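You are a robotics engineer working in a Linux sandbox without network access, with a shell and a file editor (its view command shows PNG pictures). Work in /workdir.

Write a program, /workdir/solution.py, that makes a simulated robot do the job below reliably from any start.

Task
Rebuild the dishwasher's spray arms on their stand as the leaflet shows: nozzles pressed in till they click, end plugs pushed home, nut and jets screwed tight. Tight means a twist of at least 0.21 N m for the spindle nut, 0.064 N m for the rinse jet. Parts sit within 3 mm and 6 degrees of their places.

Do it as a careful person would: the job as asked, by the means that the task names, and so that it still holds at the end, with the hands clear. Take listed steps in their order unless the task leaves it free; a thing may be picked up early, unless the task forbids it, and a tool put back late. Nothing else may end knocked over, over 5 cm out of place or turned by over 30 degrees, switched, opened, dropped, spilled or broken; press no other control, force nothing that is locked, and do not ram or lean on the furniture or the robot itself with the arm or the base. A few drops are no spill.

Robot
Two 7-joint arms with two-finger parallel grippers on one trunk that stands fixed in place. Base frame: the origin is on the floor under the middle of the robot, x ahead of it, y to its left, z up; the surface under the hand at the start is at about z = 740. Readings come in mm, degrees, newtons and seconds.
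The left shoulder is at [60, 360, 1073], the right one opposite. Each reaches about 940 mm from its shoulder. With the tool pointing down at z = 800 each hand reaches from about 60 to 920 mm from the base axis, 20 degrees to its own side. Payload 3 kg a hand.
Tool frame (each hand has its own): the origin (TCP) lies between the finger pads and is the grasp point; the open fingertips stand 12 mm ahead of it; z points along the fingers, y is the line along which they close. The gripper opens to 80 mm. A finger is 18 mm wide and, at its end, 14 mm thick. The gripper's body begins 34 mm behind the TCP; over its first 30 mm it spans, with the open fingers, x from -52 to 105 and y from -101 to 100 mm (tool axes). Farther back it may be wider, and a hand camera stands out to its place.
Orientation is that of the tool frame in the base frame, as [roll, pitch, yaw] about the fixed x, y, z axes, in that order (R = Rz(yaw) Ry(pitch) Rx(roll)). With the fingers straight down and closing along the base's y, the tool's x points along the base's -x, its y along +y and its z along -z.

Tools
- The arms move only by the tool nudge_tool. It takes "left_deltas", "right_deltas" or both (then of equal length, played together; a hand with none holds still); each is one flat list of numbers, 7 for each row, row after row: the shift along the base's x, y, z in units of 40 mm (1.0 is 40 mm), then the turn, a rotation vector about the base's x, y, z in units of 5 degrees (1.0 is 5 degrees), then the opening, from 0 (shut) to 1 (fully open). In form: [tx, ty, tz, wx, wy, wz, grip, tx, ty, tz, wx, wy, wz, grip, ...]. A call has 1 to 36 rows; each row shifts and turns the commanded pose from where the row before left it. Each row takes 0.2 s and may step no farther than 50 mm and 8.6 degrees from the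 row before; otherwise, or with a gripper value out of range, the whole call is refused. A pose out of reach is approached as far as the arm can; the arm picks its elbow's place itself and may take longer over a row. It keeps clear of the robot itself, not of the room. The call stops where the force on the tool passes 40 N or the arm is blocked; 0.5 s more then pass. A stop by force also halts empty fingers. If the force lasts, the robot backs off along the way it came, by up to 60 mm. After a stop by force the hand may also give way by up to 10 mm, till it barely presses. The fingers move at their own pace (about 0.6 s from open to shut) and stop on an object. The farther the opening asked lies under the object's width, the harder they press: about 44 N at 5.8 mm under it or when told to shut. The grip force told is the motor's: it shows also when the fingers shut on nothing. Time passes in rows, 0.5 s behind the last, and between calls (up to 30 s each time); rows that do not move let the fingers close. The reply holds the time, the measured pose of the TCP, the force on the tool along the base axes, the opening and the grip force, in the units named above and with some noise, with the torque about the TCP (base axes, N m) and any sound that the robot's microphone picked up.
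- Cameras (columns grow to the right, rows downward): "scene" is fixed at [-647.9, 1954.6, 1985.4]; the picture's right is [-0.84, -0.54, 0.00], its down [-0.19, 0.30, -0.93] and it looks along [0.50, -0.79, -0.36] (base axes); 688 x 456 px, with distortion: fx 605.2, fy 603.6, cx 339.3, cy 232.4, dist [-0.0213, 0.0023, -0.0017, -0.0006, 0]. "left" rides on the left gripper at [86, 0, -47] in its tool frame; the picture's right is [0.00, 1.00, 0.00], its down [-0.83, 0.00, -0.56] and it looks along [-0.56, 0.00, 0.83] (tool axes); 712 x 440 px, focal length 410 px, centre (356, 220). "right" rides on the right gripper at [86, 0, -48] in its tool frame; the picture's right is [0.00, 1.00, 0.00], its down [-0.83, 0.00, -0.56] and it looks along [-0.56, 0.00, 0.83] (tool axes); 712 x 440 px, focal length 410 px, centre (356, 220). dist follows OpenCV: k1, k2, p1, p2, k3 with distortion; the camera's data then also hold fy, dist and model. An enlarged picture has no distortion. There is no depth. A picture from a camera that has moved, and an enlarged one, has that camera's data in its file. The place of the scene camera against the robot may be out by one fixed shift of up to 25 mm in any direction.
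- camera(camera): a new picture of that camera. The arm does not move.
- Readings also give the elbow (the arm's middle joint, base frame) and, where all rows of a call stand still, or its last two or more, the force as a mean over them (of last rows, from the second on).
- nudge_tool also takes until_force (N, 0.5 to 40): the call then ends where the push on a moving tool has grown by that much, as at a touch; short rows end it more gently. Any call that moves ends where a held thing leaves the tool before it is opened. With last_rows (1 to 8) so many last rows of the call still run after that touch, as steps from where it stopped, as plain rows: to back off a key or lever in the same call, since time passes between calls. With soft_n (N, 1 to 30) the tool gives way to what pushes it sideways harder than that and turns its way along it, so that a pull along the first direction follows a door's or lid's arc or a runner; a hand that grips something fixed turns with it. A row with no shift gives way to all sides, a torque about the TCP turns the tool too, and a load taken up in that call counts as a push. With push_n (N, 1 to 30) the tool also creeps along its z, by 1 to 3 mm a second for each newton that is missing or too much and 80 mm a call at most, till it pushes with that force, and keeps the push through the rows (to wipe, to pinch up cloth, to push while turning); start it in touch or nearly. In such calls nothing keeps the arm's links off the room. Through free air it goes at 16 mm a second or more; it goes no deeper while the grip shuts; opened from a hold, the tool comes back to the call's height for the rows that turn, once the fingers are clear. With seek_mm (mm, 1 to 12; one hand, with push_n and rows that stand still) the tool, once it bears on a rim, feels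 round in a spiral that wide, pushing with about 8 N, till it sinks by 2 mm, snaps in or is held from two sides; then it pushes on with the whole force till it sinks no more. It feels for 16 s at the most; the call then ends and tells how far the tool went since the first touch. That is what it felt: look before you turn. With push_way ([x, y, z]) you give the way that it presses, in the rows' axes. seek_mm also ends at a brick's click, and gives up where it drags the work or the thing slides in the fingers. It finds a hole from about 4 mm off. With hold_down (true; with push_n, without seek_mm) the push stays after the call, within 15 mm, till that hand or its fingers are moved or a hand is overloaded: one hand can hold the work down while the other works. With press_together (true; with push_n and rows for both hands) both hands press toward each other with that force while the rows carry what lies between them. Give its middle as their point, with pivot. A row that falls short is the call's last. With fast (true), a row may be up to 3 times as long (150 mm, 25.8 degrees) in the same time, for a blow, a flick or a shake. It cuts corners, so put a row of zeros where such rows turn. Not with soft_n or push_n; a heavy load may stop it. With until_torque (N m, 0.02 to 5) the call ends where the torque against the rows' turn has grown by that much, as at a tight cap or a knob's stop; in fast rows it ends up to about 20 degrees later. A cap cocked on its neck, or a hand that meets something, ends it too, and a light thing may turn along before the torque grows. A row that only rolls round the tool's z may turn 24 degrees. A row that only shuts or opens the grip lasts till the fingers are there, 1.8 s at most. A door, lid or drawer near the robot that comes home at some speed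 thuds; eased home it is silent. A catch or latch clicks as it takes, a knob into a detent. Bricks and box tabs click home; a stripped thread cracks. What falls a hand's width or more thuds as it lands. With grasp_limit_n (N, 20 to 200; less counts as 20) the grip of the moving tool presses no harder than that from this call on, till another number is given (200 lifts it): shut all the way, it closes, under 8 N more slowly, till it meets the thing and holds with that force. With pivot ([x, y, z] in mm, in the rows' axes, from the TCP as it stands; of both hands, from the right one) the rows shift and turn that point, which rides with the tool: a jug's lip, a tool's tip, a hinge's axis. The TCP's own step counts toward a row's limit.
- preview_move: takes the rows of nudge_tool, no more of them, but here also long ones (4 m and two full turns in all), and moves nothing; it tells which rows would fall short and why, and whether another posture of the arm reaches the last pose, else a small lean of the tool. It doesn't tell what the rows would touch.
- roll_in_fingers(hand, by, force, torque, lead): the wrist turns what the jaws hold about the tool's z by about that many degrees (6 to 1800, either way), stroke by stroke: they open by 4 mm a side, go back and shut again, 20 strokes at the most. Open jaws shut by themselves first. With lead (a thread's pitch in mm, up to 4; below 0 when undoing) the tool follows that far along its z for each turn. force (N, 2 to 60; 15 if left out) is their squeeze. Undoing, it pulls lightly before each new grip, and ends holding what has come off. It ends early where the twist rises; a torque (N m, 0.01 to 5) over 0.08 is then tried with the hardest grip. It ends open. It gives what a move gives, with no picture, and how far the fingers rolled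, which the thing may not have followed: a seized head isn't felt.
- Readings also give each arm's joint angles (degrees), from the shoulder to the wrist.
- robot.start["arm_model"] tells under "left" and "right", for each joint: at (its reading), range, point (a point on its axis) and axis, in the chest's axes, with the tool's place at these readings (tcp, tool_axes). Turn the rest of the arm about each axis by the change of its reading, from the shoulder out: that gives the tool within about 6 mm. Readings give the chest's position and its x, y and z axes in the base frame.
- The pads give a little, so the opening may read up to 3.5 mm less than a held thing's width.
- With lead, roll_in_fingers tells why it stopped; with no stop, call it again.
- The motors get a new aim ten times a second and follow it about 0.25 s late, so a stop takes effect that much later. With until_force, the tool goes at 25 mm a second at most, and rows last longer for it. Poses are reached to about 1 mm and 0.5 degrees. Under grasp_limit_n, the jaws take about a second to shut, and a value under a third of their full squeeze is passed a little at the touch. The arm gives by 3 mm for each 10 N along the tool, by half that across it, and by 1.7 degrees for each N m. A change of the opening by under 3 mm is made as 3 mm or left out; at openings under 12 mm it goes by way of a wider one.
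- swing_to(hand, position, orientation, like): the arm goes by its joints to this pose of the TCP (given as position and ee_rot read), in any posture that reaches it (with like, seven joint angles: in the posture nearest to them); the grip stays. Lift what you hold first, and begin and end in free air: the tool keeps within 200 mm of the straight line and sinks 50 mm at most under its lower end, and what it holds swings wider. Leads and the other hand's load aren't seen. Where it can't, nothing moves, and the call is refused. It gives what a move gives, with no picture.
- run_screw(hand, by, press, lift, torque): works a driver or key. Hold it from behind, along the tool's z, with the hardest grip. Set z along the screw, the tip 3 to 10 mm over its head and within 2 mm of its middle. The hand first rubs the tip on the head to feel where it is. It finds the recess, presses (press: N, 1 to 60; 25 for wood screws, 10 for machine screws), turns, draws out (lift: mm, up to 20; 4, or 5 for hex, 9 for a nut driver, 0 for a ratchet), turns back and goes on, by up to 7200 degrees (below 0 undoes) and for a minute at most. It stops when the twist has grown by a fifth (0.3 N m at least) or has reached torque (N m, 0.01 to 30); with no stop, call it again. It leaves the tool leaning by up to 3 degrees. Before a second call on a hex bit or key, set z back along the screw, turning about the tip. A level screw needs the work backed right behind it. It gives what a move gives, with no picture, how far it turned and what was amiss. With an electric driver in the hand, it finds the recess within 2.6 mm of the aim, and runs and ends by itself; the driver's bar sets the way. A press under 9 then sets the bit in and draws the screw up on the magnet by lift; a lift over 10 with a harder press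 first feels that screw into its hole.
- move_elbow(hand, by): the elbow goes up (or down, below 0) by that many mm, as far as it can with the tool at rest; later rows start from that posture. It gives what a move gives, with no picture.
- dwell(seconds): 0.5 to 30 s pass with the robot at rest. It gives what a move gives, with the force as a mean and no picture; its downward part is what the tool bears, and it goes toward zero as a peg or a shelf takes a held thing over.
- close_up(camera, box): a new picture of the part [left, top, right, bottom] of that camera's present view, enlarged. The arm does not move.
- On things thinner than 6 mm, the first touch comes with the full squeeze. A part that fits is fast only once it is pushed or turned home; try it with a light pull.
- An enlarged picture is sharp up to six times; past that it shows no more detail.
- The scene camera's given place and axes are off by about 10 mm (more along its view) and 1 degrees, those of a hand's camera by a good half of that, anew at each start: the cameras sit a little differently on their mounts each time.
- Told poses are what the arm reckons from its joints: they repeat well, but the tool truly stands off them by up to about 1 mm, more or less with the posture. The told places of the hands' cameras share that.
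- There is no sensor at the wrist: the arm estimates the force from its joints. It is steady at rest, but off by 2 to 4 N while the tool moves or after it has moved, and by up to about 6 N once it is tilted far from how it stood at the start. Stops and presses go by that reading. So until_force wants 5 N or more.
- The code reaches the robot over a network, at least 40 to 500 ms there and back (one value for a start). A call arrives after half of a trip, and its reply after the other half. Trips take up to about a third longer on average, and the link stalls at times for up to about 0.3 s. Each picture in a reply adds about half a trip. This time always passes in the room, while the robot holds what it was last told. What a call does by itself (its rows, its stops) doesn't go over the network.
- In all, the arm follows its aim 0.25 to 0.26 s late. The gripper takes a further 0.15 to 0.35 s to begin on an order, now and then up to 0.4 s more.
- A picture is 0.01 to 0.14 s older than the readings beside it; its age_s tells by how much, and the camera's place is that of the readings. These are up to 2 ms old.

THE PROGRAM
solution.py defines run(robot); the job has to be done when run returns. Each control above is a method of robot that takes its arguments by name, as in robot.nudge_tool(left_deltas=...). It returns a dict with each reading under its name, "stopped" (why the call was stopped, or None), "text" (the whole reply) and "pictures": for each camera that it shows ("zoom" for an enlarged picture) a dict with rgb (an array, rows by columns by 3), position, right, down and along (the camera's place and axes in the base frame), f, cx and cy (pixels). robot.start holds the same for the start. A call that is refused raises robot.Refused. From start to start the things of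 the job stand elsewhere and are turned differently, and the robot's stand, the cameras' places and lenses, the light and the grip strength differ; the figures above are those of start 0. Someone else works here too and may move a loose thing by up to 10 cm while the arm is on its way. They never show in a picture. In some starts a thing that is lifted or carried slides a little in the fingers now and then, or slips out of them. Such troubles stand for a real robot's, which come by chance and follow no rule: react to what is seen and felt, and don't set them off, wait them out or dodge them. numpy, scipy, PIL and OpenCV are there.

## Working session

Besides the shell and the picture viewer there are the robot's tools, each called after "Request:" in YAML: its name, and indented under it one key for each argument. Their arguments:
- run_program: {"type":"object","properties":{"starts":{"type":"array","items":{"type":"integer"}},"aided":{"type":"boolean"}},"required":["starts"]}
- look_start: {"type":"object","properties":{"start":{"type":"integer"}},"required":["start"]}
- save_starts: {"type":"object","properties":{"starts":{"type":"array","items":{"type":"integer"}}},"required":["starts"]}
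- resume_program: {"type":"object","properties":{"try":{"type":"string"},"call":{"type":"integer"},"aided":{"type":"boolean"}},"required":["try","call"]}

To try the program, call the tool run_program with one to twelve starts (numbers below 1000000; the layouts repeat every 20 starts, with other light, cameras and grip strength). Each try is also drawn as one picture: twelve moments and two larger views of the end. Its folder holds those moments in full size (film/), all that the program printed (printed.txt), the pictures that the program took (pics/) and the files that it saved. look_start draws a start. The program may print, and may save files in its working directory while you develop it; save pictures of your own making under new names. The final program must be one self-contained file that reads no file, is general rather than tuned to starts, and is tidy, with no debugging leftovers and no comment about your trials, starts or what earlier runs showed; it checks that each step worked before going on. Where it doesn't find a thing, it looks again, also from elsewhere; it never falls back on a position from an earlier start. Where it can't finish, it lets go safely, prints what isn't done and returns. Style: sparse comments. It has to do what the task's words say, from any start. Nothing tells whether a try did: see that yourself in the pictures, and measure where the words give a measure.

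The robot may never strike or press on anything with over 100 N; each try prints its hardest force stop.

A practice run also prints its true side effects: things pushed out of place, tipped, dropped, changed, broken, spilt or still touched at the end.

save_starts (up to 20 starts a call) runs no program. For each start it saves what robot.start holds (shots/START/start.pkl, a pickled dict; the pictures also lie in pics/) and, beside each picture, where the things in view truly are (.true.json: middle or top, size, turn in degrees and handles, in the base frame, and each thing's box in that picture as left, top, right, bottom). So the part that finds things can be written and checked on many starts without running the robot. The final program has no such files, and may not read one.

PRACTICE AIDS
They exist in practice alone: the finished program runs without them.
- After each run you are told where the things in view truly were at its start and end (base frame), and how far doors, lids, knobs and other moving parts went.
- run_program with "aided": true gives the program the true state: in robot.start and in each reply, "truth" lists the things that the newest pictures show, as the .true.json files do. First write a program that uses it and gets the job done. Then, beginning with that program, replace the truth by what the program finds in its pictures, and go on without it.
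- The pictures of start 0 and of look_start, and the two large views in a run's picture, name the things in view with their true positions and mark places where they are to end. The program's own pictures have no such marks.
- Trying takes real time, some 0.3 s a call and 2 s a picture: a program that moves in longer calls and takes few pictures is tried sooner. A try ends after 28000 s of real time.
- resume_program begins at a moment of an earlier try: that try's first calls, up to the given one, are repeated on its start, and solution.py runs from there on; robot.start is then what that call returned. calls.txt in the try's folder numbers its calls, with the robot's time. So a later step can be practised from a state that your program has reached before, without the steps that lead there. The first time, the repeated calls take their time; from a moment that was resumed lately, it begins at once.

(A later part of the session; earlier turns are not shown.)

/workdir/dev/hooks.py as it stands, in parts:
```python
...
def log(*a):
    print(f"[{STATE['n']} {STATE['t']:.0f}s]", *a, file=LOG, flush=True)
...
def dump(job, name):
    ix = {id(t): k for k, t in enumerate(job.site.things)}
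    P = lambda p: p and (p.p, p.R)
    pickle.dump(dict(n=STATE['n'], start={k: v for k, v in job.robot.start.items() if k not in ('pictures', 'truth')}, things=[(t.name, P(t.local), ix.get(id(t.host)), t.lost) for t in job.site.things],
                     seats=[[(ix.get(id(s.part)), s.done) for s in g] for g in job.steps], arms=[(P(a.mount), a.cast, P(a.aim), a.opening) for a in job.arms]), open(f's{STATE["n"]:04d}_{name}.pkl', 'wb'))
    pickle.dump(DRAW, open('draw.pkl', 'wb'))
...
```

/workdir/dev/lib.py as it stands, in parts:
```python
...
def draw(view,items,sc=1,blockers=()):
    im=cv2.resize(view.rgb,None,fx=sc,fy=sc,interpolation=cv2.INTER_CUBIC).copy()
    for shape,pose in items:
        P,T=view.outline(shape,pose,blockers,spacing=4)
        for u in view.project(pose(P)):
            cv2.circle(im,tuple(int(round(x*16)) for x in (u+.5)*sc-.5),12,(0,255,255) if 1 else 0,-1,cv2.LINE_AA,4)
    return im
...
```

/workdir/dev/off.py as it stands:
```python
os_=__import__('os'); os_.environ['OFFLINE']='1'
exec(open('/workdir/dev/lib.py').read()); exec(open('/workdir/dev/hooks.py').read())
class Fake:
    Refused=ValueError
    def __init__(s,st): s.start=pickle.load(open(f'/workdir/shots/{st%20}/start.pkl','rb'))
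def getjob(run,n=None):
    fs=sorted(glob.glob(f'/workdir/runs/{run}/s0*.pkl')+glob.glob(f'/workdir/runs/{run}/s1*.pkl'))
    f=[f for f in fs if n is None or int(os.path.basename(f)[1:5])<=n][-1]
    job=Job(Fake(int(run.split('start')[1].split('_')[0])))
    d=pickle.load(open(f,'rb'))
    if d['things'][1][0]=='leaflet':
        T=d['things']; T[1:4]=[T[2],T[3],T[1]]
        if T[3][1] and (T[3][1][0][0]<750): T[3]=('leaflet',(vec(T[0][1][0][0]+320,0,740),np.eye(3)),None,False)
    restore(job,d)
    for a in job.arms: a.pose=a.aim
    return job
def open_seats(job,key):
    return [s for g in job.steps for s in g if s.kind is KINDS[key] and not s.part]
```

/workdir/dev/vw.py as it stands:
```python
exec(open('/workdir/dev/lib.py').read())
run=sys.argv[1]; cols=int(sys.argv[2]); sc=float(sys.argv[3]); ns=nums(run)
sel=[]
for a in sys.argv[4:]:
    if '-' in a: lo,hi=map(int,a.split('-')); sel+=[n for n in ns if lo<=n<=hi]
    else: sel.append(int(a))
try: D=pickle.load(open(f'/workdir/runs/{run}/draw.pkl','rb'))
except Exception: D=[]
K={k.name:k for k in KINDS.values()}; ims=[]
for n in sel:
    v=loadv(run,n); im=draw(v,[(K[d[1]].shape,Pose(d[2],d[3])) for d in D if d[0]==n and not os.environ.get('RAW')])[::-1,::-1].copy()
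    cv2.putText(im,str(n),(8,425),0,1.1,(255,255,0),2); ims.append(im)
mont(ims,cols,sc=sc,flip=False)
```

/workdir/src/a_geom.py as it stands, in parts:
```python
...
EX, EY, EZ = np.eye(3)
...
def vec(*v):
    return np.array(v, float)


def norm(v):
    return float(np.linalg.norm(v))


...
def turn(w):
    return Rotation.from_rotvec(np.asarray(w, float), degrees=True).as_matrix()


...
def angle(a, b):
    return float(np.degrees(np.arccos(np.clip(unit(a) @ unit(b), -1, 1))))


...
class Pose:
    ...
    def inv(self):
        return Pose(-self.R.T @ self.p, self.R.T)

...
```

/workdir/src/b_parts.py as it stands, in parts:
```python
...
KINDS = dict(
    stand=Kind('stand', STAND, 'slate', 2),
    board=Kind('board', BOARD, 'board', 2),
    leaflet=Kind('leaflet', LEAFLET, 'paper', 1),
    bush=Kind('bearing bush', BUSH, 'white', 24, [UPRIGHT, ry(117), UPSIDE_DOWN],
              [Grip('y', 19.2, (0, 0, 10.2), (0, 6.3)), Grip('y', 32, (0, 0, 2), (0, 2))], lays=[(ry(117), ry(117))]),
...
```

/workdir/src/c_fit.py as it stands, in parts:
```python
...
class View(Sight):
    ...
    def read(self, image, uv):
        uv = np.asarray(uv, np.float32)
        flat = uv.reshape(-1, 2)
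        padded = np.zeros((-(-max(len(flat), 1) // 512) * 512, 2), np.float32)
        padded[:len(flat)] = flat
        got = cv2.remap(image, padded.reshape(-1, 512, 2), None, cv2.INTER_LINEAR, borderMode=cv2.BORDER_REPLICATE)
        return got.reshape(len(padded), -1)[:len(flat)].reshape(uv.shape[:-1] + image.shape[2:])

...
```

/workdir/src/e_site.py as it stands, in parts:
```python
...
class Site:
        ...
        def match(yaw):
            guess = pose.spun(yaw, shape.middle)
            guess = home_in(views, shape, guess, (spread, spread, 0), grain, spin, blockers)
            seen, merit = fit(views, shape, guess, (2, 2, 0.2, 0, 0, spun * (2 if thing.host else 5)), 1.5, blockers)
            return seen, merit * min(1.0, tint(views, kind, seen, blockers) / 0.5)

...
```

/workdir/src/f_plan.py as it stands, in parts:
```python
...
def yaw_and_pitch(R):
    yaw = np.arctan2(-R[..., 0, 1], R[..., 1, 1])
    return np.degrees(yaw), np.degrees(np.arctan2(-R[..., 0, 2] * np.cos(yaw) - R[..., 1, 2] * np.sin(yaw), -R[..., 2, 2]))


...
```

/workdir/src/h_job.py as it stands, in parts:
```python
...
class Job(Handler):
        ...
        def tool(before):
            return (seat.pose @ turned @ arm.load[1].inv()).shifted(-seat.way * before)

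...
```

View /tmp/m.png

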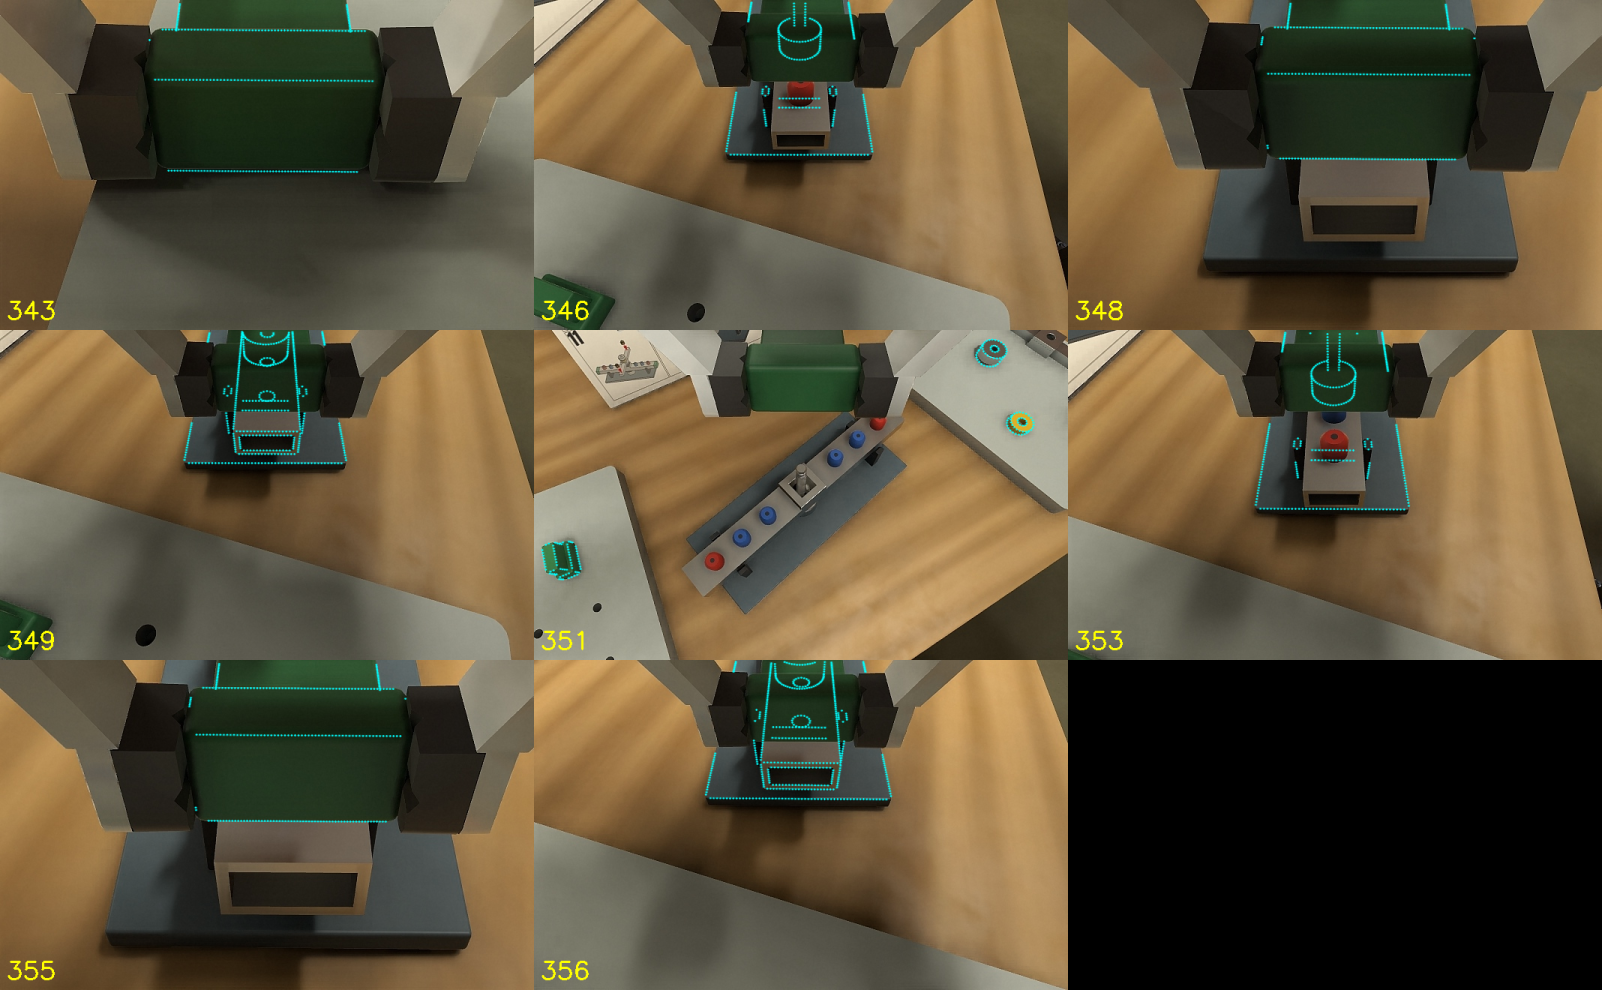

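```bash
cd /workdir; W=240 dev/lg 026_start19 638 | head -75; python3 dev/vw.py 026_start19 4 0.6 636-700
```

```text
[638 1341s] grip end plug 35.1 36 [-0.17  0.08 -0.17  0.1  -0.1   0.07]
[639 1341s]    hyp [-0.04  0.11 -0.04  0.   -0.    0.  ] 0.58
[639 1341s]    hyp [ 6.78  0.22 -4.99  0.   -0.    0.  ] 0.55
[639 1341s]    hyp [ 5.22  0.24 -5.08  0.05 -3.9  -0.02] 0.6
[639 1341s] load 639 end plug [-0.04  0.11 -0.04  0.   -0.    0.  ] 0.58 35.1
[643 1354s]   . nudge_tool {'left_deltas': 15, 'until_force': 5} [619.8, 140.6, 777.0] [-179.8, -45.1, -149.9] F[0.3, 2.1, -0.9] T[-0.2, -0.09, 0.0] w35.1 g36.2 q[22, 55, -13, 81, 39, 86, 24] stopped in row 11 (left hand): the force on the 
[643 1354s] laid [-0.46 -0.2   0.01 -0.17  0.02  0.24] [ 0.3  2.1 -0.9]
[646 1358s] plan end plug left 0.7 final [610.   135.   768.71] [30. -0.] [335.42 -98.23 782.84] [17. -0.] [-5.85  0.    2.  ] 36 7.0
[647 1358s]   . preview_move {'left_deltas': 17} every row is in reach
[648 1358s]   . preview_move {'left_deltas': 19} every row is in reach
[650 1364s] sight 650 board [ 0.61 -0.2   0.04  0.    0.    0.03] 0.69
[650 1364s] sight 650 end plug [ 4.96  2.65 -0.03  0.    0.    0.86] 0.67
[651 1364s] sight 651 end plug [ 0.2   0.02 -0.11  0.    0.    0.04] 0.64
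[656 1372s]   . nudge_tool {'left_deltas': 6, 'until_force': 9} [617.4, 138.3, 774.6] [-179.5, 0.1, -149.4] F[-0.8, -0.2, 0.7] T[0.06, -0.18, -0.08] w50.3 g0.1 q[46, 40, -23, 114, 29, 32, 33]
[661 1379s] grip end plug 35.3 36 [ 0.22 -0.5  -0.02 -0.09 -0.05 -0.4 ]
[662 1379s]    hyp [-0.03  0.02 -0.11  0.   -0.   -0.  ] 0.5
[662 1379s]    hyp [ 3.75 -0.   -3.09  0.   -0.   -0.  ] 0.82
[662 1379s]    hyp [  2.02   0.     7.61   0.07 -29.86  -0.07] 0.48
[662 1379s]    hyp [  5.26   0.07   5.69   0.07 -24.33  -0.06] 0.47
[662 1379s]    hyp [  5.14   0.05  10.96   0.04 -18.13  -0.04] 0.41
[662 1379s]    hyp [  6.21   0.07  -3.62   0.07 -10.18  -0.06] 0.56
[662 1379s]    hyp [ 7.84  0.   -5.77  0.12 -3.96 -0.08] 0.65
[662 1379s]    hyp [ 4.11 -0.   -3.16  0.12  1.76 -0.07] 0.85
[662 1379s]    hyp [-3.96  0.07  1.67  0.09  4.48 -0.05] 0.82
[662 1379s]    hyp [-4.78  0.11  2.54  0.09 11.67 -0.05] 0.38
[662 1379s]    hyp [-6.81 -0.15  7.44  0.1  17.68 -0.02] 0.49
[662 1379s]    hyp [-7.2   0.05  6.45  0.12 23.17 -0.05] 0.56
[662 1379s]    hyp [-5.98  0.16  4.07  0.15 30.1  -0.05] 0.59
[662 1379s] load 662 end plug [ 3.75 -0.   -3.09  0.   -0.   -0.  ] 0.72 35.3
[665 1386s] sight 665 stand [-0.12 -0.79  0.01  0.   -0.    0.23] 0.7
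[667 1389s]    hyp [ 0.03 -0.   -0.06  0.   -0.   -0.  ] 0.75
[667 1389s]    hyp [ 0.74  0.01 -0.5   0.   -0.   -0.  ] 0.69
[667 1389s]    hyp [ 0.18 -0.   -0.13  0.05  1.03 -0.04] 0.83
[667 1389s] load 667 end plug [ 0.03 -0.   -0.06  0.   -0.   -0.  ] 0.75 35.3
[668 1389s] sight 668 stand [-5.26 -1.71  0.02 -0.   -0.   -0.05] 0.44
[668 1389s] sight 668 wash arm [ 4.91  0.55  0.01  0.    0.   -0.99] 0.83
[669 1389s] mouth 669 wash arm [0.05 0.   0.04 0.   0.   0.  ] 0.85
[669 1389s] TROUBLE the grasp on the end plug leaves no room at its place
[674 1404s]   . nudge_tool {'left_deltas': 15, 'until_force': 5} [617.5, 138.7, 774.5] [-179.9, 0.1, -149.2] F[-2.6, -0.4, -0.7] T[-0.21, -0.41, 0.0] w35.3 g36.3 q[47, 40, -25, 113, 30, 33, 33] stopped in row 11 (left hand): the force on th
[674 1404s] laid [ 0.62 -0.    0.08 -0.03 -0.14 -0.1 ] [-2.6 -0.4 -0.7]
[678 1412s] plan end plug left 0.7 final [611.97 135.77 771.75] [31. -0.] [334.34 -98.04 782.92] [16. -0.] [-3.25  0.    2.  ] 36 7.0
[679 1412s]   . preview_move {'left_deltas': 5} every row is in reach
[680 1412s]   . preview_move {'left_deltas': 24} every row is in reach
[682 1415s] sight 682 board [-0.06  0.13  0.04  0.    0.   -0.  ] 0.71
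[682 1415s] sight 682 end plug [ 0.38  0.78 -0.02  0.    0.   -0.28] 0.5
[683 1415s] sight 683 end plug [-0.08 -0.05  0.    0.    0.   -0.12] 0.47
[687 1422s]   . nudge_tool {'left_deltas': 6, 'until_force': 9} [614.0, 137.3, 774.8] [179.9, 0.0, -149.7] F[-1.5, -0.3, 1.5] T[-0.18, -0.31, -0.02] w50.3 g0.0 q[47, 40, -24, 114, 29, 32, 33]
[689 1425s] grip end plug 35.3 36 [ 0.01 -0.21 -0.19  0.09  0.05  0.11]
[690 1425s]    hyp [ 0.01  0.    0.04  0.   -0.    0.  ] 0.82
[690 1425s]    hyp [-0.36 -0.    0.28  0.   -0.    0.  ] 0.81
[690 1425s]    hyp [-0.3   0.    0.41  0.12  2.49 -0.07] 0.85
[690 1425s] load 690 end plug [ 0.01  0.    0.04  0.   -0.    0.  ] 0.82 35.3
[693 1431s] sight 693 stand [ 5.39  1.87  0.02 -0.   -0.    0.13] 0.77
[695 1434s]    hyp [ 0.03 -0.   -0.03 -0.   -0.    0.  ] 0.78
[695 1434s]    hyp [-1.98 -0.    1.64 -0.   -0.    0.  ] 0.79
[695 1434s]    hyp [-1.76  0.    1.12  0.06  2.78 -0.04] 0.85
[695 1434s] load 695 end plug [ 0.03 -0.   -0.03 -0.   -0.    0.  ] 0.78 35.3
[696 1434s] sight 696 stand [-5.39 -2.09  0.02 -0.    0.   -0.27] 0.43
[696 1434s] sight 696 wash arm [ 0.13 -0.12  0.02  0.   -0.   -0.01] 0.82
[697 1434s] mouth 697 wash arm [ 0.03 -0.03  0.04  0.    0.    0.  ] 0.83
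[702 1443s] over [-0.21  0.04  0.14 -0.31  0.53  0.26] [-1.1 -0.7 -1.1]
[703 1445s]   . nudge_tool {'left_deltas': 16, 'until_force': 6} [321.9, -102.0, 786.0] [-179.9, -0.5, -163.4] F[-3.7, -0.9, -0.4] T[-0.08, -0.18, -0.06] w35.3 g36.9 q[79, 29, -16, 129, 20, 24, 62] stopped in row 8 (left hand): the force on
[703 1445s] advance 1 6 True 15.1 [-3.7 -0.9 -0.4] False
[705 1464s]   . nudge_tool {'left_deltas': 4, 'push_n': 9, 'push_way': [0.9595966047593693, 0.28137474376520755, 0.00161545822410502], 'seek_mm': 3} [322.3, -102.2, 783.3] [179.0, -0.3, -163.6] F[-6.9, -1.2, 0.1] T[-0.44, 0.16, -0.23] w35.3
[706 1465s]   . nudge_tool {'left_deltas': 12, 'until_force': 6} [321.8, -101.5, 783.1] [-179.8, -0.4, -163.9] F[-2.4, 0.2, -0.1] T[-0.25, -0.05, -0.11] w35.3 g36.9 q[78, 29, -15, 129, 20, 24, 62] stopped in row 4 (left hand): the force on 
[706 1465s] advance 1 6 True 15.0 [-2.4  0.2 -0.1] False
[708 1484s]   . nudge_tool {'left_deltas': 4, 'push_n': 9, 'push_way': [0.9595966047593693, 0.28137474376520755, 0.00161545822410502], 'seek_mm': 3} [322.3, -101.3, 780.2] [179.9, -0.2, -163.7] F[-7.6, -4.0, 2.3] T[0.16, -0.2, -0.12] w35.3 
[709 1485s]   . nudge_tool {'left_deltas': 12, 'until_force': 6} [321.9, -101.0, 779.9] [179.9, -0.2, -163.8] F[-3.7, -2.3, -0.9] T[0.13, -0.24, 0.08] w35.3 g37.1 q[77, 29, -14, 129, 18, 24, 64] stopped in row 4 (left hand): the force on th
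[709 1485s] advance 1 6 True 14.8 [-3.7 -2.3 -0.9] False
[711 1503s]   . nudge_tool {'left_deltas': 4, 'push_n': 9, 'push_way': [0.9595966047593693, 0.28137474376520755, 0.00161545822410502], 'seek_mm': 3} [322.2, -101.1, 777.0] [-180.0, -0.1, -163.8] F[-7.4, -2.9, 1.8] T[-0.17, 0.02, -0.05] w35.
[712 1504s]   . nudge_tool {'left_deltas': 12, 'until_force': 6} [321.6, -100.5, 776.7] [179.9, -0.2, -163.7] F[-2.4, -1.6, -0.4] T[-0.08, 0.11, -0.19] w35.3 g36.6 q[76, 30, -13, 129, 18, 23, 64] stopped in row 4 (left hand): the force on t
[712 1504s] advance 1 6 True 14.9 [-2.4 -1.6 -0.4] False
[714 1510s]   . nudge_tool {'left_deltas': 4, 'push_n': 9, 'push_way': [0.9595966047593693, 0.28137474376520755, 0.00161545822410502], 'seek_mm': 3} [336.7, -95.2, 773.8] [179.8, -0.2, -163.5] F[-3.0, -1.3, -2.0] T[-0.17, -0.07, 0.02] w35.3
[718 1514s] sight 718 stand [ 5.54  2.05 -0.    0.   -0.    0.19] 0.76
[720 1517s]    hyp [ 0.05 -0.    0.07  0.   -0.    0.  ] 0.73
```

View /tmp/m.png

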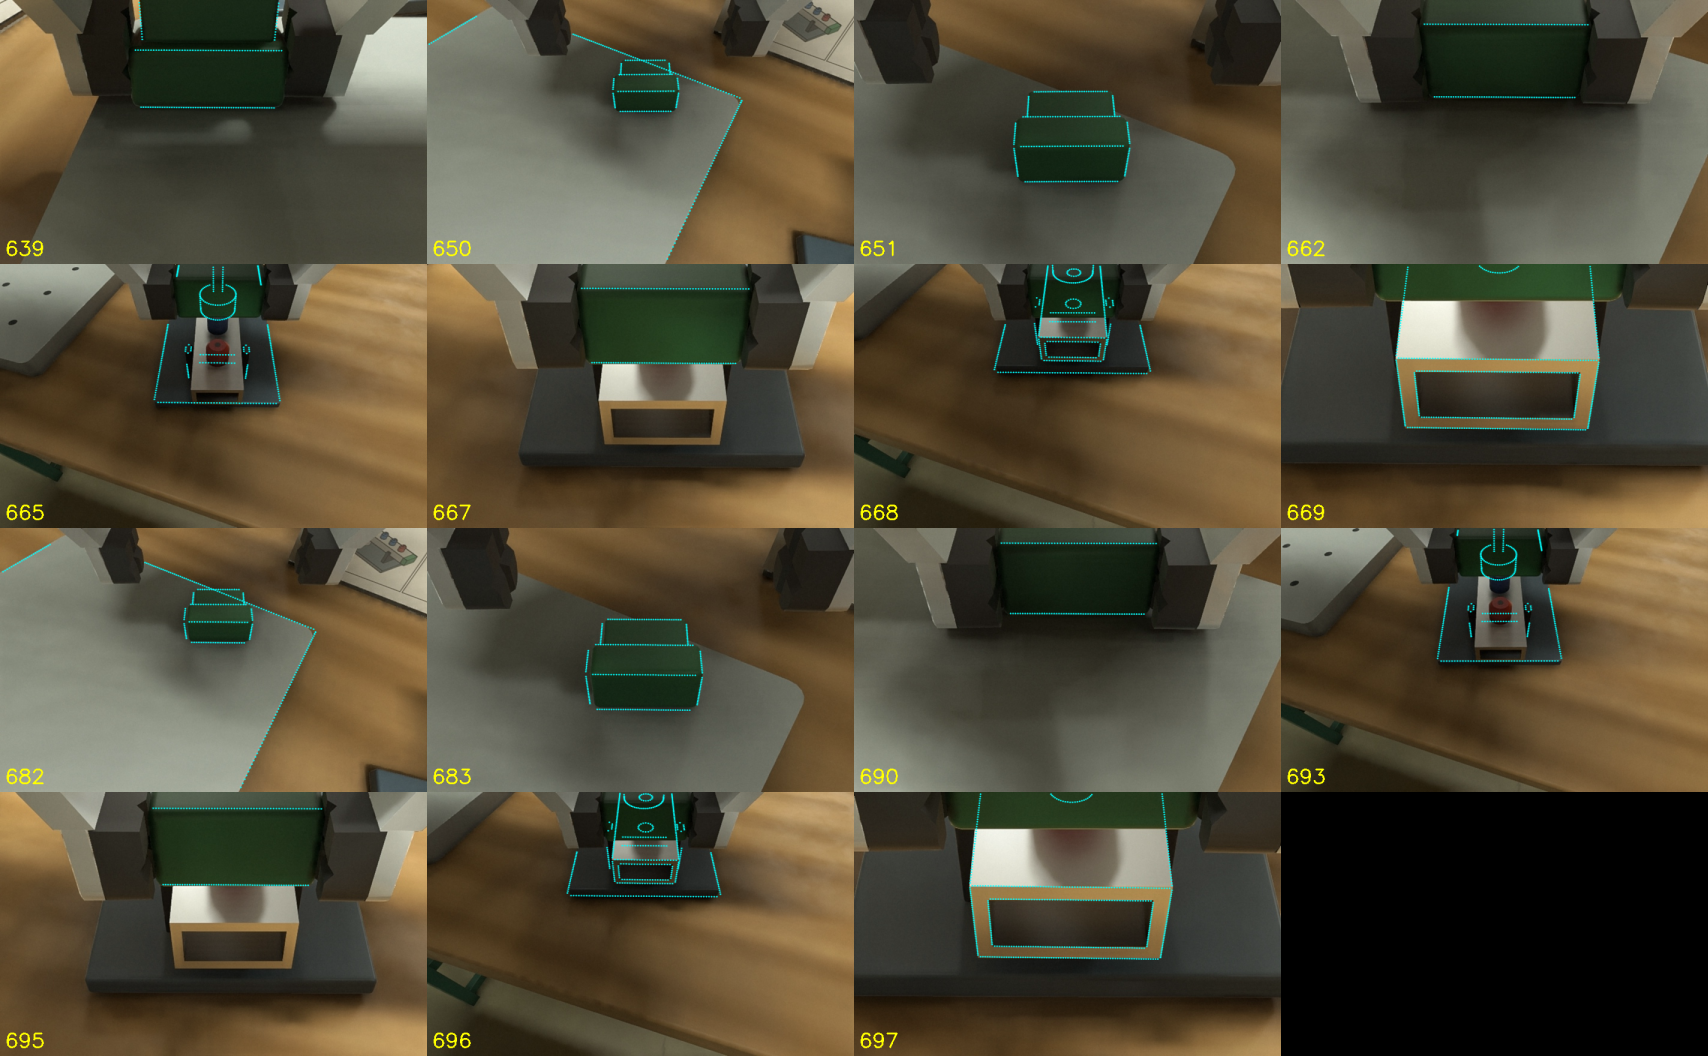

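```bash
cd /workdir; cat dev/lib.py; cat > dev/loads.py <<'E'
exec(open('/workdir/dev/off.py').read())
K={k.name:k for k in KINDS.values()}
rows=[]
for run in sys.argv[1:]:
    try: D=pickle.load(open(f'/workdir/runs/{run}/draw.pkl','rb'))
    except Exception: continue
    first=False
    for l in open(f'/workdir/runs/{run}/log.txt',errors='ignore'):
        if re.match(r'\[\d+ \d+s\] grip ',l): first=True
        m=re.match(r'\[\d+ \d+s\] load (\d+) ([a-z ]+) \[(.*?)\] (\S+)',l)
        if not m: continue
        n,name,gap=int(m[1]),m[2],np.array(m[3].split(),float)
        d=[d for d in D if d[0]==n and d[1]==name]
        if not d: continue
        v=pickle.load(open(f'/workdir/runs/{run}/v{n:04d}.pkl','rb')); tool=Pose(*v['tool'])
        seen=tool.inv()@Pose(d[0][2],d[0][3]); prior=Pose(seen.p-gap[:3],turn(gap[3:]).T@seen.R); sh=K[name].shape
        ts=[t for t in v['truth'] or [] if name.split()[-1] in t['name']]
        if not ts: continue
        t=min(ts,key=lambda t:norm(vec(*t['centre'])-tool(seen(sh.middle))))
        c=tool.inv()(vec(*t['centre']))
        rows.append((run,n,name,first,c-prior(sh.middle),c-seen(sh.middle),gap,float(m[4]),t['tilt'],angle((tool@prior).R[:,2],EZ),angle((tool@seen).R[:,2],EZ),yaw_and_pitch(tool.R)[1]))
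        first=False
pickle.dump(rows,open('/tmp/loads.pkl','wb'))
for r in rows:
    if norm(r[6][:3])>1.2 or abs(r[6][4])>2.5: print(r[0][4:],r[1],r[2],'first' if r[3] else 'later','err before',np.round(r[4],1),'after',np.round(r[5],1),'gap',np.round(r[6][[0,1,2,4]],1),r[7],'tilt true/prior/seen',r[8],round(r[9]),round(r[10]),'pitch',round(r[11]))
print(len(rows))
E
python3 dev/loads.py $(ls runs | grep "^02[56]")
```

```text
import glob,pickle,json,sys,os,time
import numpy as np, cv2
from PIL import Image
np.set_printoptions(suppress=True,linewidth=220,precision=2)
for f in sorted(glob.glob('/workdir/src/*.py')): exec(compile(open(f).read(),f,'exec'))
def draw(view,items,sc=1,blockers=()):
    im=cv2.resize(view.rgb,None,fx=sc,fy=sc,interpolation=cv2.INTER_CUBIC).copy()
    for shape,pose in items:
        P,T=view.outline(shape,pose,blockers,spacing=4)
        for u in view.project(pose(P)):
            cv2.circle(im,tuple(int(round(x*16)) for x in (u+.5)*sc-.5),12,(0,255,255) if 1 else 0,-1,cv2.LINE_AA,4)
    return im
def mont(ims,cols,name='/tmp/m.png',sc=1,flip=True):
    ims=[cv2.resize(i[::-1,::-1] if flip else i,None,fx=sc,fy=sc,interpolation=cv2.INTER_AREA) for i in ims]
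    h=max(i.shape[0] for i in ims);w=max(i.shape[1] for i in ims)
    W=np.zeros((h*-(-len(ims)//cols),w*cols,3),np.uint8)
    for k,i in enumerate(ims): W[k//cols*h:k//cols*h+i.shape[0],k%cols*w:k%cols*w+i.shape[1]]=i
    Image.fromarray(W).save(name)
from scipy.spatial import cKDTree
def told(pic):
    C=np.array([pic['right'],pic['down'],pic['along']]).T
    return Pose(pic['position'],Rotation.from_matrix(C).as_matrix())@MOUNT.inv()
def tune(make,params,free,obs,reaches=(1.5,1,.6,.4,.3),slack=(5,5,5,2,2,2),blockers=()):
    """obs: list of [views, pose]; refits poses and params in turn-free joint ICP"""
    params=dict(params)
    for reach in reaches:
        S=make(**params); J=[];R=[];W=[]
        n=len(free); N=n+6*len(obs)
        Ss=[make(**{**params,k:params[k]+.05}) for k in free]
        for i,(views,pose) in enumerate(obs):
            for v in views:
                m=Match(v,S,pose,max(1.3,reach*v.scale(pose.p)),blockers)
                if len(m.points)==0: continue
                j=np.zeros((len(m.points),N)); r=m.misses(pose)
                for a,e in enumerate(np.eye(6)): j[:,n+6*i+a]=(m.misses(pose.nudged(.01*e))-r)/.01
                uv=v.project(pose(m.points))
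                for a,s2 in enumerate(Ss):
                    P,T=v.outline(s2,pose,blockers); u2,n2=v.normals(pose(P),T@pose.R.T)
                    d,k=cKDTree(np.c_[P]).query(m.points)
                    j[:,a]=np.where(d<.15,np.sum((u2[k]-uv)*m.normal,1)/.05,0)
                J.append(j);R.append(r);W.append((m.weight/m.reach/(1+(r/m.reach)**2))**2)
        J=np.vstack(J);R=np.concatenate(R);W=np.concatenate(W)
        pr=np.r_[np.ones(n)/4,np.tile(1/np.maximum(np.array(slack,float),1e-3)**2,len(obs))]
        H=J.T@(J*W[:,None])+np.diag(pr); x=-np.linalg.solve(H,J.T@(W*R))
        for a,k in enumerate(free): params[k]+=x[a]
        for i,o in enumerate(obs): o[1]=o[1].nudged(x[n+6*i:n+6*i+6])
    sd=np.sqrt(np.diag(np.linalg.inv(H)))
    print({k:(round(float(params[k]),2),round(float(sd[a]),2)) for a,k in enumerate(free)})
    return params
def loadv(run,n,mount=None):
    d=pickle.load(open(f'/workdir/runs/{run}/v{n:04d}.pkl','rb')); d['rgb']=cv2.imdecode(d['jpg'],1); tool=Pose(*d['tool'])
    v=View(d,tool,mount or Pose(*d['mount']),[(finger_shape(d['width']),tool)]); v.side=d['side']; v.width=d['width']; v.truth=d['truth']; v.n=n
    return v
def nums(run): return sorted(int(f[-8:-4]) for f in glob.glob(f'/workdir/runs/{run}/v*.pkl'))
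start0 51 bearing bush first err before [0.3 0.2 0.1] after [-0.5 -0.5 -0.6] gap [ 0.8  0.7  0.6 -0. ] 0.63 tilt true/prior/seen 0 0 0 pitch 38
start2 112 blue nozzle first err before [-0.3 -0.2 -0.5] after [ 1.1 -0.2 -0.1] gap [-1.4  0.  -0.4 -0. ] 0.59 tilt true/prior/seen 87 90 90 pitch 7
start4 148 blue nozzle first err before [ 0.3  0.4 -0.5] after [-0.   0.   0.9] gap [ 0.3  0.3 -1.2 -7.8] 0.62 tilt true/prior/seen 87 90 87 pitch 15
start4 243 blue nozzle first err before [ 1.5 -0.  -0.7] after [-0.5 -0.2  0.1] gap [ 2.   0.2 -0.8  0. ] 0.64 tilt true/prior/seen 90 90 90 pitch 38
start6 83 wash arm first err before [ 0.2  1.2 -0.2] after [ 0.1  1.6 -1.7] gap [ 0.1 -0.4  1.5 -0. ] 0.62 tilt true/prior/seen 0 0 0 pitch 7
start8 92 wash arm first err before [-0.7  1.1 -0.4] after [-0.   1.  -1.5] gap [-0.6  0.1  1.2  0. ] 0.64 tilt true/prior/seen 0 0 0 pitch 7
start11 124 blue nozzle first err before [-1.4  0.  -1.2] after [ 0.7 -0.6 -0.7] gap [-2.1  0.6 -0.5 24. ] 0.48 tilt true/prior/seen 87 90 90 pitch -8
start11 432 red nozzle first err before [-0.9  0.2  0.3] after [ 0.4 -0.5 -0.8] gap [-1.5  0.7  1.1 -4.2] 0.53 tilt true/prior/seen 2 5 2 pitch 5
start11 502 end plug first err before [-0.1  0.6 -0.5] after [ 4.2  0.6 -6.3] gap [ 2.5  0.   1.9 30. ] 0.5 tilt true/prior/seen 90 0 30 pitch -15
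start11 763 spindle nut first err before [-0.7 -0.1 -0.4] after [ 6.  -0.3 -3.4] gap [-6.7  0.1  2.9  0. ] 0.58 tilt true/prior/seen 0 0 0 pitch 0
start12 261 blue nozzle first err before [3.4 0.5 0.4] after [12.5  0.7 -6.3] gap [-9.1 -0.2  6.7 -0. ] 0.42 tilt true/prior/seen 89 90 90 pitch 15
start12 402 red nozzle first err before [ 0.7 -0.1 -1.4] after [-0.  -0.1  0.2] gap [ 0.7 -0.  -1.6 -0. ] 0.63 tilt true/prior/seen 90 90 90 pitch 45
start14 348 end plug later err before [ 0.6 -0.7 -1.1] after [ 2.1 -0.5 -1.9] gap [-1.5 -0.2  0.8  0. ] 0.62 tilt true/prior/seen 180 90 90 pitch 0
start15 164 blue nozzle first err before [-1.1 -0.3 -1.2] after [ 0.1 -0.  -0.6] gap [-1.2 -0.3 -0.8 11.2] 0.57 tilt true/prior/seen 94 90 94 pitch 21
start15 426 end plug later err before [-1.  -0.2 -0.1] after [-3.9 -0.2  2.5] gap [ 3.  -0.  -2.6 -0. ] 0.72 tilt true/prior/seen 180 90 90 pitch 0
start15 870 end plug first err before [-3.4  0.5  1.6] after [ 5.9  0.6 -3.7] gap [-9.2 -0.   9.9 17.7] 0.67 tilt true/prior/seen 176 103 85 pitch -5
start15 905 end plug first err before [-0.3  0.1 -1.7] after [-9.4  0.1 -3. ] gap [  8.6   0.   -1.8 -12.1] 0.54 tilt true/prior/seen 176 64 76 pitch 11
start17 101 bearing bush first err before [-1.7  0.1  2.5] after [-0.1  0.1  0.1] gap [-1.6 -0.   2.4 -0. ] 0.61 tilt true/prior/seen 0 0 0 pitch 37
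start17 294 blue nozzle first err before [-0.1  0.4 -0.4] after [ 1.1  0.5 -0.3] gap [-1.2 -0.1 -0.1 -0. ] 0.61 tilt true/prior/seen 89 90 90 pitch -15
start17 485 end plug later err before [-0.3  0.  -1.1] after [-0.1 -0.1  0.3] gap [-0.2  0.1 -1.4 -0. ] 0.53 tilt true/prior/seen 180 90 90 pitch 0
start17 586 end plug first err before [-0.5 -1.2  0.7] after [ -1.5  -1.2 -13.4] gap [  1.9  -0.    9.  -19.7] 0.5 tilt true/prior/seen 167 103 123 pitch -13
start17 591 end plug later err before [ -1.8  -0.5 -13.1] after [-0.2 -0.1  1. ] gap [ -2.4  -0.3 -10.6  13.8] 0.56 tilt true/prior/seen 160 90 76 pitch 20
start17 636 end plug first err before [ 0.4 -0.8 -0.5] after [ 0.9 -0.8 -0.1] gap [ 0.2 -0.  -0.6  2.8] 0.6 tilt true/prior/seen 90 0 3 pitch -15
start19 320 red nozzle first err before [ 3.1 -0.9 -0.4] after [ 2.2 -0.8  1.3] gap [ 0.9 -0.1 -1.7 -0. ] 0.57 tilt true/prior/seen 90 90 90 pitch 0
start19 609 end plug first err before [ 0.2 -0.8 -0.5] after [-0.4 -0.8  0.9] gap [ 0.2  0.   0.3 -6.6] 0.57 tilt true/prior/seen 180 90 84 pitch 8
start19 614 end plug later err before [-1.5  0.4  1.2] after [-2.4  0.4  1.3] gap [ 1.3  0.  -2.2  8.1] 0.54 tilt true/prior/seen 174 90 98 pitch 14
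start19 662 end plug first err before [ 1.6 -0.  -0.4] after [-2.1 -0.   2.7] gap [ 3.8 -0.  -3.1 -0. ] 0.72 tilt true/prior/seen 180 90 90 pitch 0
start19 950 square coupling later err before [ 0.2 -0.   1.3] after [ 2.5 -0.3 -2.4] gap [-2.3  0.3  3.7 -0. ] 0.62 tilt true/prior/seen 4 0 0 pitch 15
start19 1192 end plug first err before [-1.2 -1.   1.5] after [ 1.1 -1.   0.2] gap [-2.2  0.   6.2 18.3] 0.59 tilt true/prior/seen 176 103 85 pitch -6
start3 305 red nozzle first err before [-2.3 -0.4 -0. ] after [-6.6 -0.6  5.7] gap [  4.4   0.2  -7.  -31.1] 0.43 tilt true/prior/seen 90 90 111 pitch -7
start3 411 end plug first err before [-1.2  0.4 -0.2] after [ 6.1  0.4 -4.5] gap [-7.3 -0.   4.4 -0. ] 0.7 tilt true/prior/seen 180 90 90 pitch 0
start3 495 end plug later err before [ 3.4 -0.6 -3.4] after [ 2.9 -0.6 -2.6] gap [ 0.6  0.  -2.3  5.6] 0.71 tilt true/prior/seen 180 90 95 pitch 7
start3 530 end plug first err before [ 0.5 -0.4 -0.6] after [ 5.2 -0.6 -2. ] gap [-4.7  0.2  1.4 -0. ] 0.62 tilt true/prior/seen 90 0 0 pitch -15
start3 551 end plug first err before [ 0.6 -0.1 -0.2] after [ 3.4 -0.2 -1.1] gap [-2.8  0.   0.9 -0. ] 0.69 tilt true/prior/seen 180 90 90 pitch 0
start3 593 end plug first err before [-0.4 -0.1  0.2] after [-6.5 -0.1  2.3] gap [ 6.1  0.  -2.1 -0. ] 0.59 tilt true/prior/seen 177 90 90 pitch 8
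start8 63 bearing bush later err before [-0.   1.1  0.5] after [0.  2.5 0.3] gap [-0.  -1.3  0.2  0. ] 0.81 tilt true/prior/seen 1 0 0 pitch 37
start8 93 wash arm first err before [-0.3  0.9 -0.3] after [ 0.6  0.6 -1.6] gap [-0.8  0.2  1.3  0. ] 0.59 tilt true/prior/seen 0 0 0 pitch 7
start8 419 red nozzle first err before [ 0.3  0.2 -1.5] after [14.3  0.8 -9.4] gap [-13.9  -0.6   7.9 -24. ] 0.47 tilt true/prior/seen 89 90 90 pitch -8
start8 478 end plug first err before [-0.4  0.1  0. ] after [ 3.  -0.  -5.7] gap [ 3.   0.1  2.2 28.2] 0.56 tilt true/prior/seen 90 0 28 pitch -15
start8 496 end plug first err before [19.5  0.4 -6.2] after [  6.    0.4 -19.3] gap [12.5  0.   7.7 21.2] 0.56 tilt true/prior/seen 90 90 111 pitch 0
start8 594 end plug first err before [-1.1  0.5  0.6] after [-2.7  0.5  2. ] gap [ 1.6  0.  -1.6  0.7] 0.61 tilt true/prior/seen 180 90 91 pitch 0
start8 673 end plug first err before [-2.9  0.8  2.1] after [-3.5  0.7 -1.5] gap [-0.7 -0.  -2.5 24. ] 0.59 tilt true/prior/seen 180 91 115 pitch 1
start8 706 end plug first err before [ 3.5  0.5 -5. ] after [ 2.   0.5 -2.6] gap [ 1.6  0.  -3.4  4. ] 0.49 tilt true/prior/seen 180 90 94 pitch 8
start8 746 end plug first err before [ 2.7  0.3 -2. ] after [-0.5  0.2 -2.8] gap [ 2.5  0.1 -3.5 16.4] 0.51 tilt true/prior/seen 180 94 110 pitch 4
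start9 117 wash arm later err before [-1.6 -0.2 12.5] after [-0.1 -0.2 -0.1] gap [-1.5 -0.  12.6 -0. ] 0.64 tilt true/prior/seen 0 0 0 pitch 7
start9 467 end plug first err before [ 1.1  0.7 -0.7] after [ 7.5  0.6 -6.4] gap [-2.8  0.1  4.2 15.2] 0.48 tilt true/prior/seen 90 0 15 pitch -15
start9 646 spindle nut later err before [ 1.9  0.2 -0.8] after [9.6 0.1 7. ] gap [-6.3  0.2 -7.9 10.9] 0.56 tilt true/prior/seen 1 0 11 pitch 0
558
```

```bash
cd /workdir; cat > dev/slides.py <<'E'
exec(open('/workdir/dev/off.py').read())
K={k.name:k for k in KINDS.values()}
cnt=0
for run in sys.argv[1:]:
    ref=None
    for l in open(f'/workdir/runs/{run}/log.txt',errors='ignore'):
        if re.match(r'\[\d+ \d+s\] grip ',l): ref=None
        if re.match(r'\[\d+ \d+s\] (advance|laid)',l): ref=None
        m=re.match(r'\[\d+ \d+s\] load (\d+) ([a-z ]+) \[(.*?)\] (\S+)',l)
        if not m: continue
        n,name=int(m[1]),m[2]
        try: v=pickle.load(open(f'/workdir/runs/{run}/v{n:04d}.pkl','rb'))
        except Exception: continue
        tool=Pose(*v['tool'])
        ts=[t for t in v['truth'] or [] if name.split()[-1] in t['name']]
        if not ts: continue
        t=min(ts,key=lambda t:norm(vec(*t['centre'])-tool.p))
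        c=tool.inv()(vec(*t['centre']))
        if ref is not None:
            cnt+=1
            if norm(c-ref[0])>2: print(run,n,name,'moved in tool',np.round(c-ref[0],1),'world',np.round(tool.R@(c-ref[0]),1),'tilt',ref[1],t['tilt'],'pitch',round(ref[2]),round(yaw_and_pitch(tool.R)[1]),'meas',m[3])
        ref=c,t['tilt'],yaw_and_pitch(tool.R)[1]
print(cnt)
E
python3 dev/slides.py $(ls runs | grep "^0[12]")
```

```text
015_start14 385 end plug moved in tool [-1.4 -1.6  0.1] world [-1.2 -1.7 -0. ] tilt 180 179 pitch 0 0 meas -0.28  0.14  0.18  0.03  0.8   0.02
016_start14 385 end plug moved in tool [-1.8 -1.1  0.2] world [-0.7 -2.  -0.2] tilt 180 179 pitch 0 1 meas -0.11  0.08  0.1   0.07  1.21 -0.08
021_start14 617 rinse jet moved in tool [ 376.3 -201.2   93.8] world [-148.4 -397.3 -105. ] tilt 0 0 pitch 0 -2 meas -0.17  0.04  0.04 -0.17 -0.31  0.05Traceback (most recent call last):
  File "/workdir/dev/slides.py", line 6, in <module>
    for l in open(f'/workdir/runs/{run}/log.txt',errors='ignore'):
             ~~~~^^^^^^^^^^^^^^^^^^^^^^^^^^^^^^^^^^^^^^^^^^^^^^^^
FileNotFoundError: [Errno 2] No such file or directory: '/workdir/runs/022_start14/log.txt'
```

```bash
cd /workdir; python3 dev/slides.py $(ls runs | grep "^02[3-9]"); dev/ev $(ls runs | grep "^02[3-9]") | grep -v "found" | cut -c1-260
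```

```text
== 023_start14Traceback (most recent call last):
  File "/workdir/dev/slides.py", line 6, in <module>
    for l in open(f'/workdir/runs/{run}/log.txt',errors='ignore'):
             ~~~~^^^^^^^^^^^^^^^^^^^^^^^^^^^^^^^^^^^^^^^^^^^^^^^^
FileNotFoundError: [Errno 2] No such file or directory: '/workdir/runs/023_start14/log.txt'
Traceback (most recent call last):
  File "/workdir/dev/ev", line 6, in <module>
    for l in open(f'/workdir/runs/{run}/log.txt',errors='ignore'):
             ~~~~^^^^^^^^^^^^^^^^^^^^^^^^^^^^^^^^^^^^^^^^^^^^^^^^
FileNotFoundError: [Errno 2] No such file or directory: '/workdir/runs/023_start14/log.txt'
```

```bash
cd /workdir; R=$(for r in $(ls runs | grep "^02[3-9]"); do [ -f runs/$r/log.txt ] && echo $r; done); python3 dev/slides.py $R; dev/ev $R | grep -v "found" | cut -c1-260
```

```text
026_start14 272 red nozzle moved in tool [-0.9  0.2  1.9] world [-1.3 -1.4 -0.7] tilt 90 0 pitch 45 -45 meas -0.01 -0.12  0.09  0.    0.    0.  
026_start14 794 rinse jet moved in tool [  13.9 -237.3   99.6] world [ 148.9 -185.2  -99.7] tilt 0 0 pitch 0 0 meas -0.03  0.02 -0.01  0.   -0.    0.  
026_start15 792 rinse jet moved in tool [-229.8  -43.5   98.5] world [ 119.4 -201.4  -97.7] tilt 0 0 pitch 0 0 meas -0.03 -0.03  0.01  0.    0.    0.  
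026_start19 349 red nozzle moved in tool [1.6 2.1 0.3] world [ 2.2 -0.8 -1.3] tilt 90 0 pitch 45 -45 meas  0.06 -0.07 -0.09  0.   -0.   -0.  
026_start19 552 red nozzle moved in tool [ 1.7 -1.  -0.5] world [ 0.6 -1.1  1.6] tilt 90 1 pitch -37 51 meas -0.01  0.06  0.01 -0.    0.    0.  
026_start19 1105 rinse jet moved in tool [ -31.  -357.8   97.5] world [ 134.4 -333.1  -97.5] tilt 0 0 pitch 0 0 meas  0.   -0.   -0.01  0.   -0.    0.  
026_start8 599 end plug moved in tool [-2.4 -0.2 -0.3] world [2.3 0.4 0.3] tilt 180 179 pitch 0 -1 meas -0.04 -0.   -0.03 -0.    0.   -0.  
026_start8 678 end plug moved in tool [-2.6 -0.4  0.8] world [2.7 0.3 0.3] tilt 180 155 pitch 1 -24 meas  0.03 -0.    0.17 -0.    0.    0.  
026_start8 751 end plug moved in tool [-2.7 -0.1  1.2] world [ 2.9  0.7 -0.4] tilt 180 160 pitch 4 -16 meas -0.06  0.11  0.07 -0.    0.    0.  
026_start9 117 wash arm moved in tool [-2.  -0.8 13.1] world [  0.8  -0.2 -13.2] tilt 0 0 pitch 7 7 meas -1.48 -0.03 12.61  0.   -0.   -0.  
026_start9 172 blue nozzle moved in tool [-0.4 -2.  -0.1] world [0.8 1.8 0.4] tilt 90 0 pitch 37 -53 meas  0.05  0.1  -0.01 -0.    0.   -0.  
220
== 024_start14
== 025_start0
  [90 188s] . nudge_tool {'left_deltas': 20} [483.8, -115.7, 889.5] [179.8, -7.4, 84.4] w25.6 g0.0 q[34, 32, 17, 102, -18, 54, -35] heard: thud stopped in row 20 (left hand): the held thing left the tool; the commanded pose is now the measure
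== 025_start1
  [133 256s] . nudge_tool {'right_deltas': 2} [382.4, 19.4, 754.5] [179.9, 7.7, 52.8] w25.2 g0.1 q[-13, 58, 59, 124, -68, 54, -140] head pan, tilt: [0.2, 47.9] heard: thud
  [134 258s] . nudge_tool {'right_deltas': 4} [381.9, 19.0, 779.8] [179.9, 7.6, 52.8] w25.2 g0.2 q[-15, 55, 62, 126, -66, 56, -141] head pan, tilt: [0.2, 47.9] heard: thud
== 025_start10
== 025_start2
== 025_start3
  [463 783s] . nudge_tool {'right_deltas': 29} [421.3, 281.1, 998.7] [179.9, -0.7, 179.6] w47.0 g0.0 q[42, 42, 27, 72, -18, 70, 69] stops so far: 1, the hardest at 40 N stopped in row 22 (right hand): the force on the tool passed its limit at 
== 025_start4
== 025_start5
== 025_start6
  [297 567s] . nudge_tool {'right_deltas': 31} [460.6, 297.2, 997.9] [179.8, 6.6, -166.2] w47.3 g0.1 q[46, 45, 21, 66, -21, 68, 55] head pan, tilt: [5.6, 48.3] stops so far: 1, the hardest at 40 N stopped in row 23 (right hand): the force on t
== 025_start7
== 025_start8
  [287 700s] . nudge_tool {'right_deltas': 36} [438.9, 288.8, 1021.6] [-171.2, -38.3, -4.4] w47.0 g0.1 q[57, 30, 10, 91, -53, 47, -81] head pan, tilt: [1.7, 47.1] stops so far: 1, the hardest at 40 N stopped in row 34 (right hand): the force o
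  [292 706s] . nudge_tool {'right_deltas': 12} [441.8, 296.8, 1010.8] [-170.2, -39.4, -3.4] w47.0 g0.0 q[57, 32, 9, 90, -55, 45, -80] head pan, tilt: [1.7, 47.1] stops so far: 2, the hardest at 40 N stopped in row 3 (right hand): the force on 
  [297 712s] . nudge_tool {'right_deltas': 12} [442.2, 304.1, 995.8] [-171.8, -40.6, -1.3] w47.0 g0.0 q[58, 34, 8, 89, -57, 45, -80] head pan, tilt: [1.7, 47.1] stops so far: 3, the hardest at 40 N stopped in row 3 (right hand): the force on t
  [315 753s] . nudge_tool {'right_deltas': 36} [450.6, 299.0, 1020.0] [-171.0, -40.8, -1.4] w47.0 g0.1 q[56, 32, 10, 89, -56, 45, -82] head pan, tilt: [1.7, 47.1] stops so far: 4, the hardest at 43 N stopped in row 34 (left hand): the force on
== 026_start11
== 026_start12
== 026_start13
== 026_start14
== 026_start15
== 026_start16
== 026_start17
== 026_start18
== 026_start19
== 026_start3
== 026_start8
== 026_start9
  [96 199s] . nudge_tool {'left_deltas': 16} [628.8, 324.8, 890.0] [179.9, -7.3, 179.8] w0.0 g22.8 q[12, 22, -9, 117, 5, 49, 0] head pan, tilt: [-8.6, 50.1] stopped in row 4 (left hand): the held thing left the tool; the commanded pose is now
```

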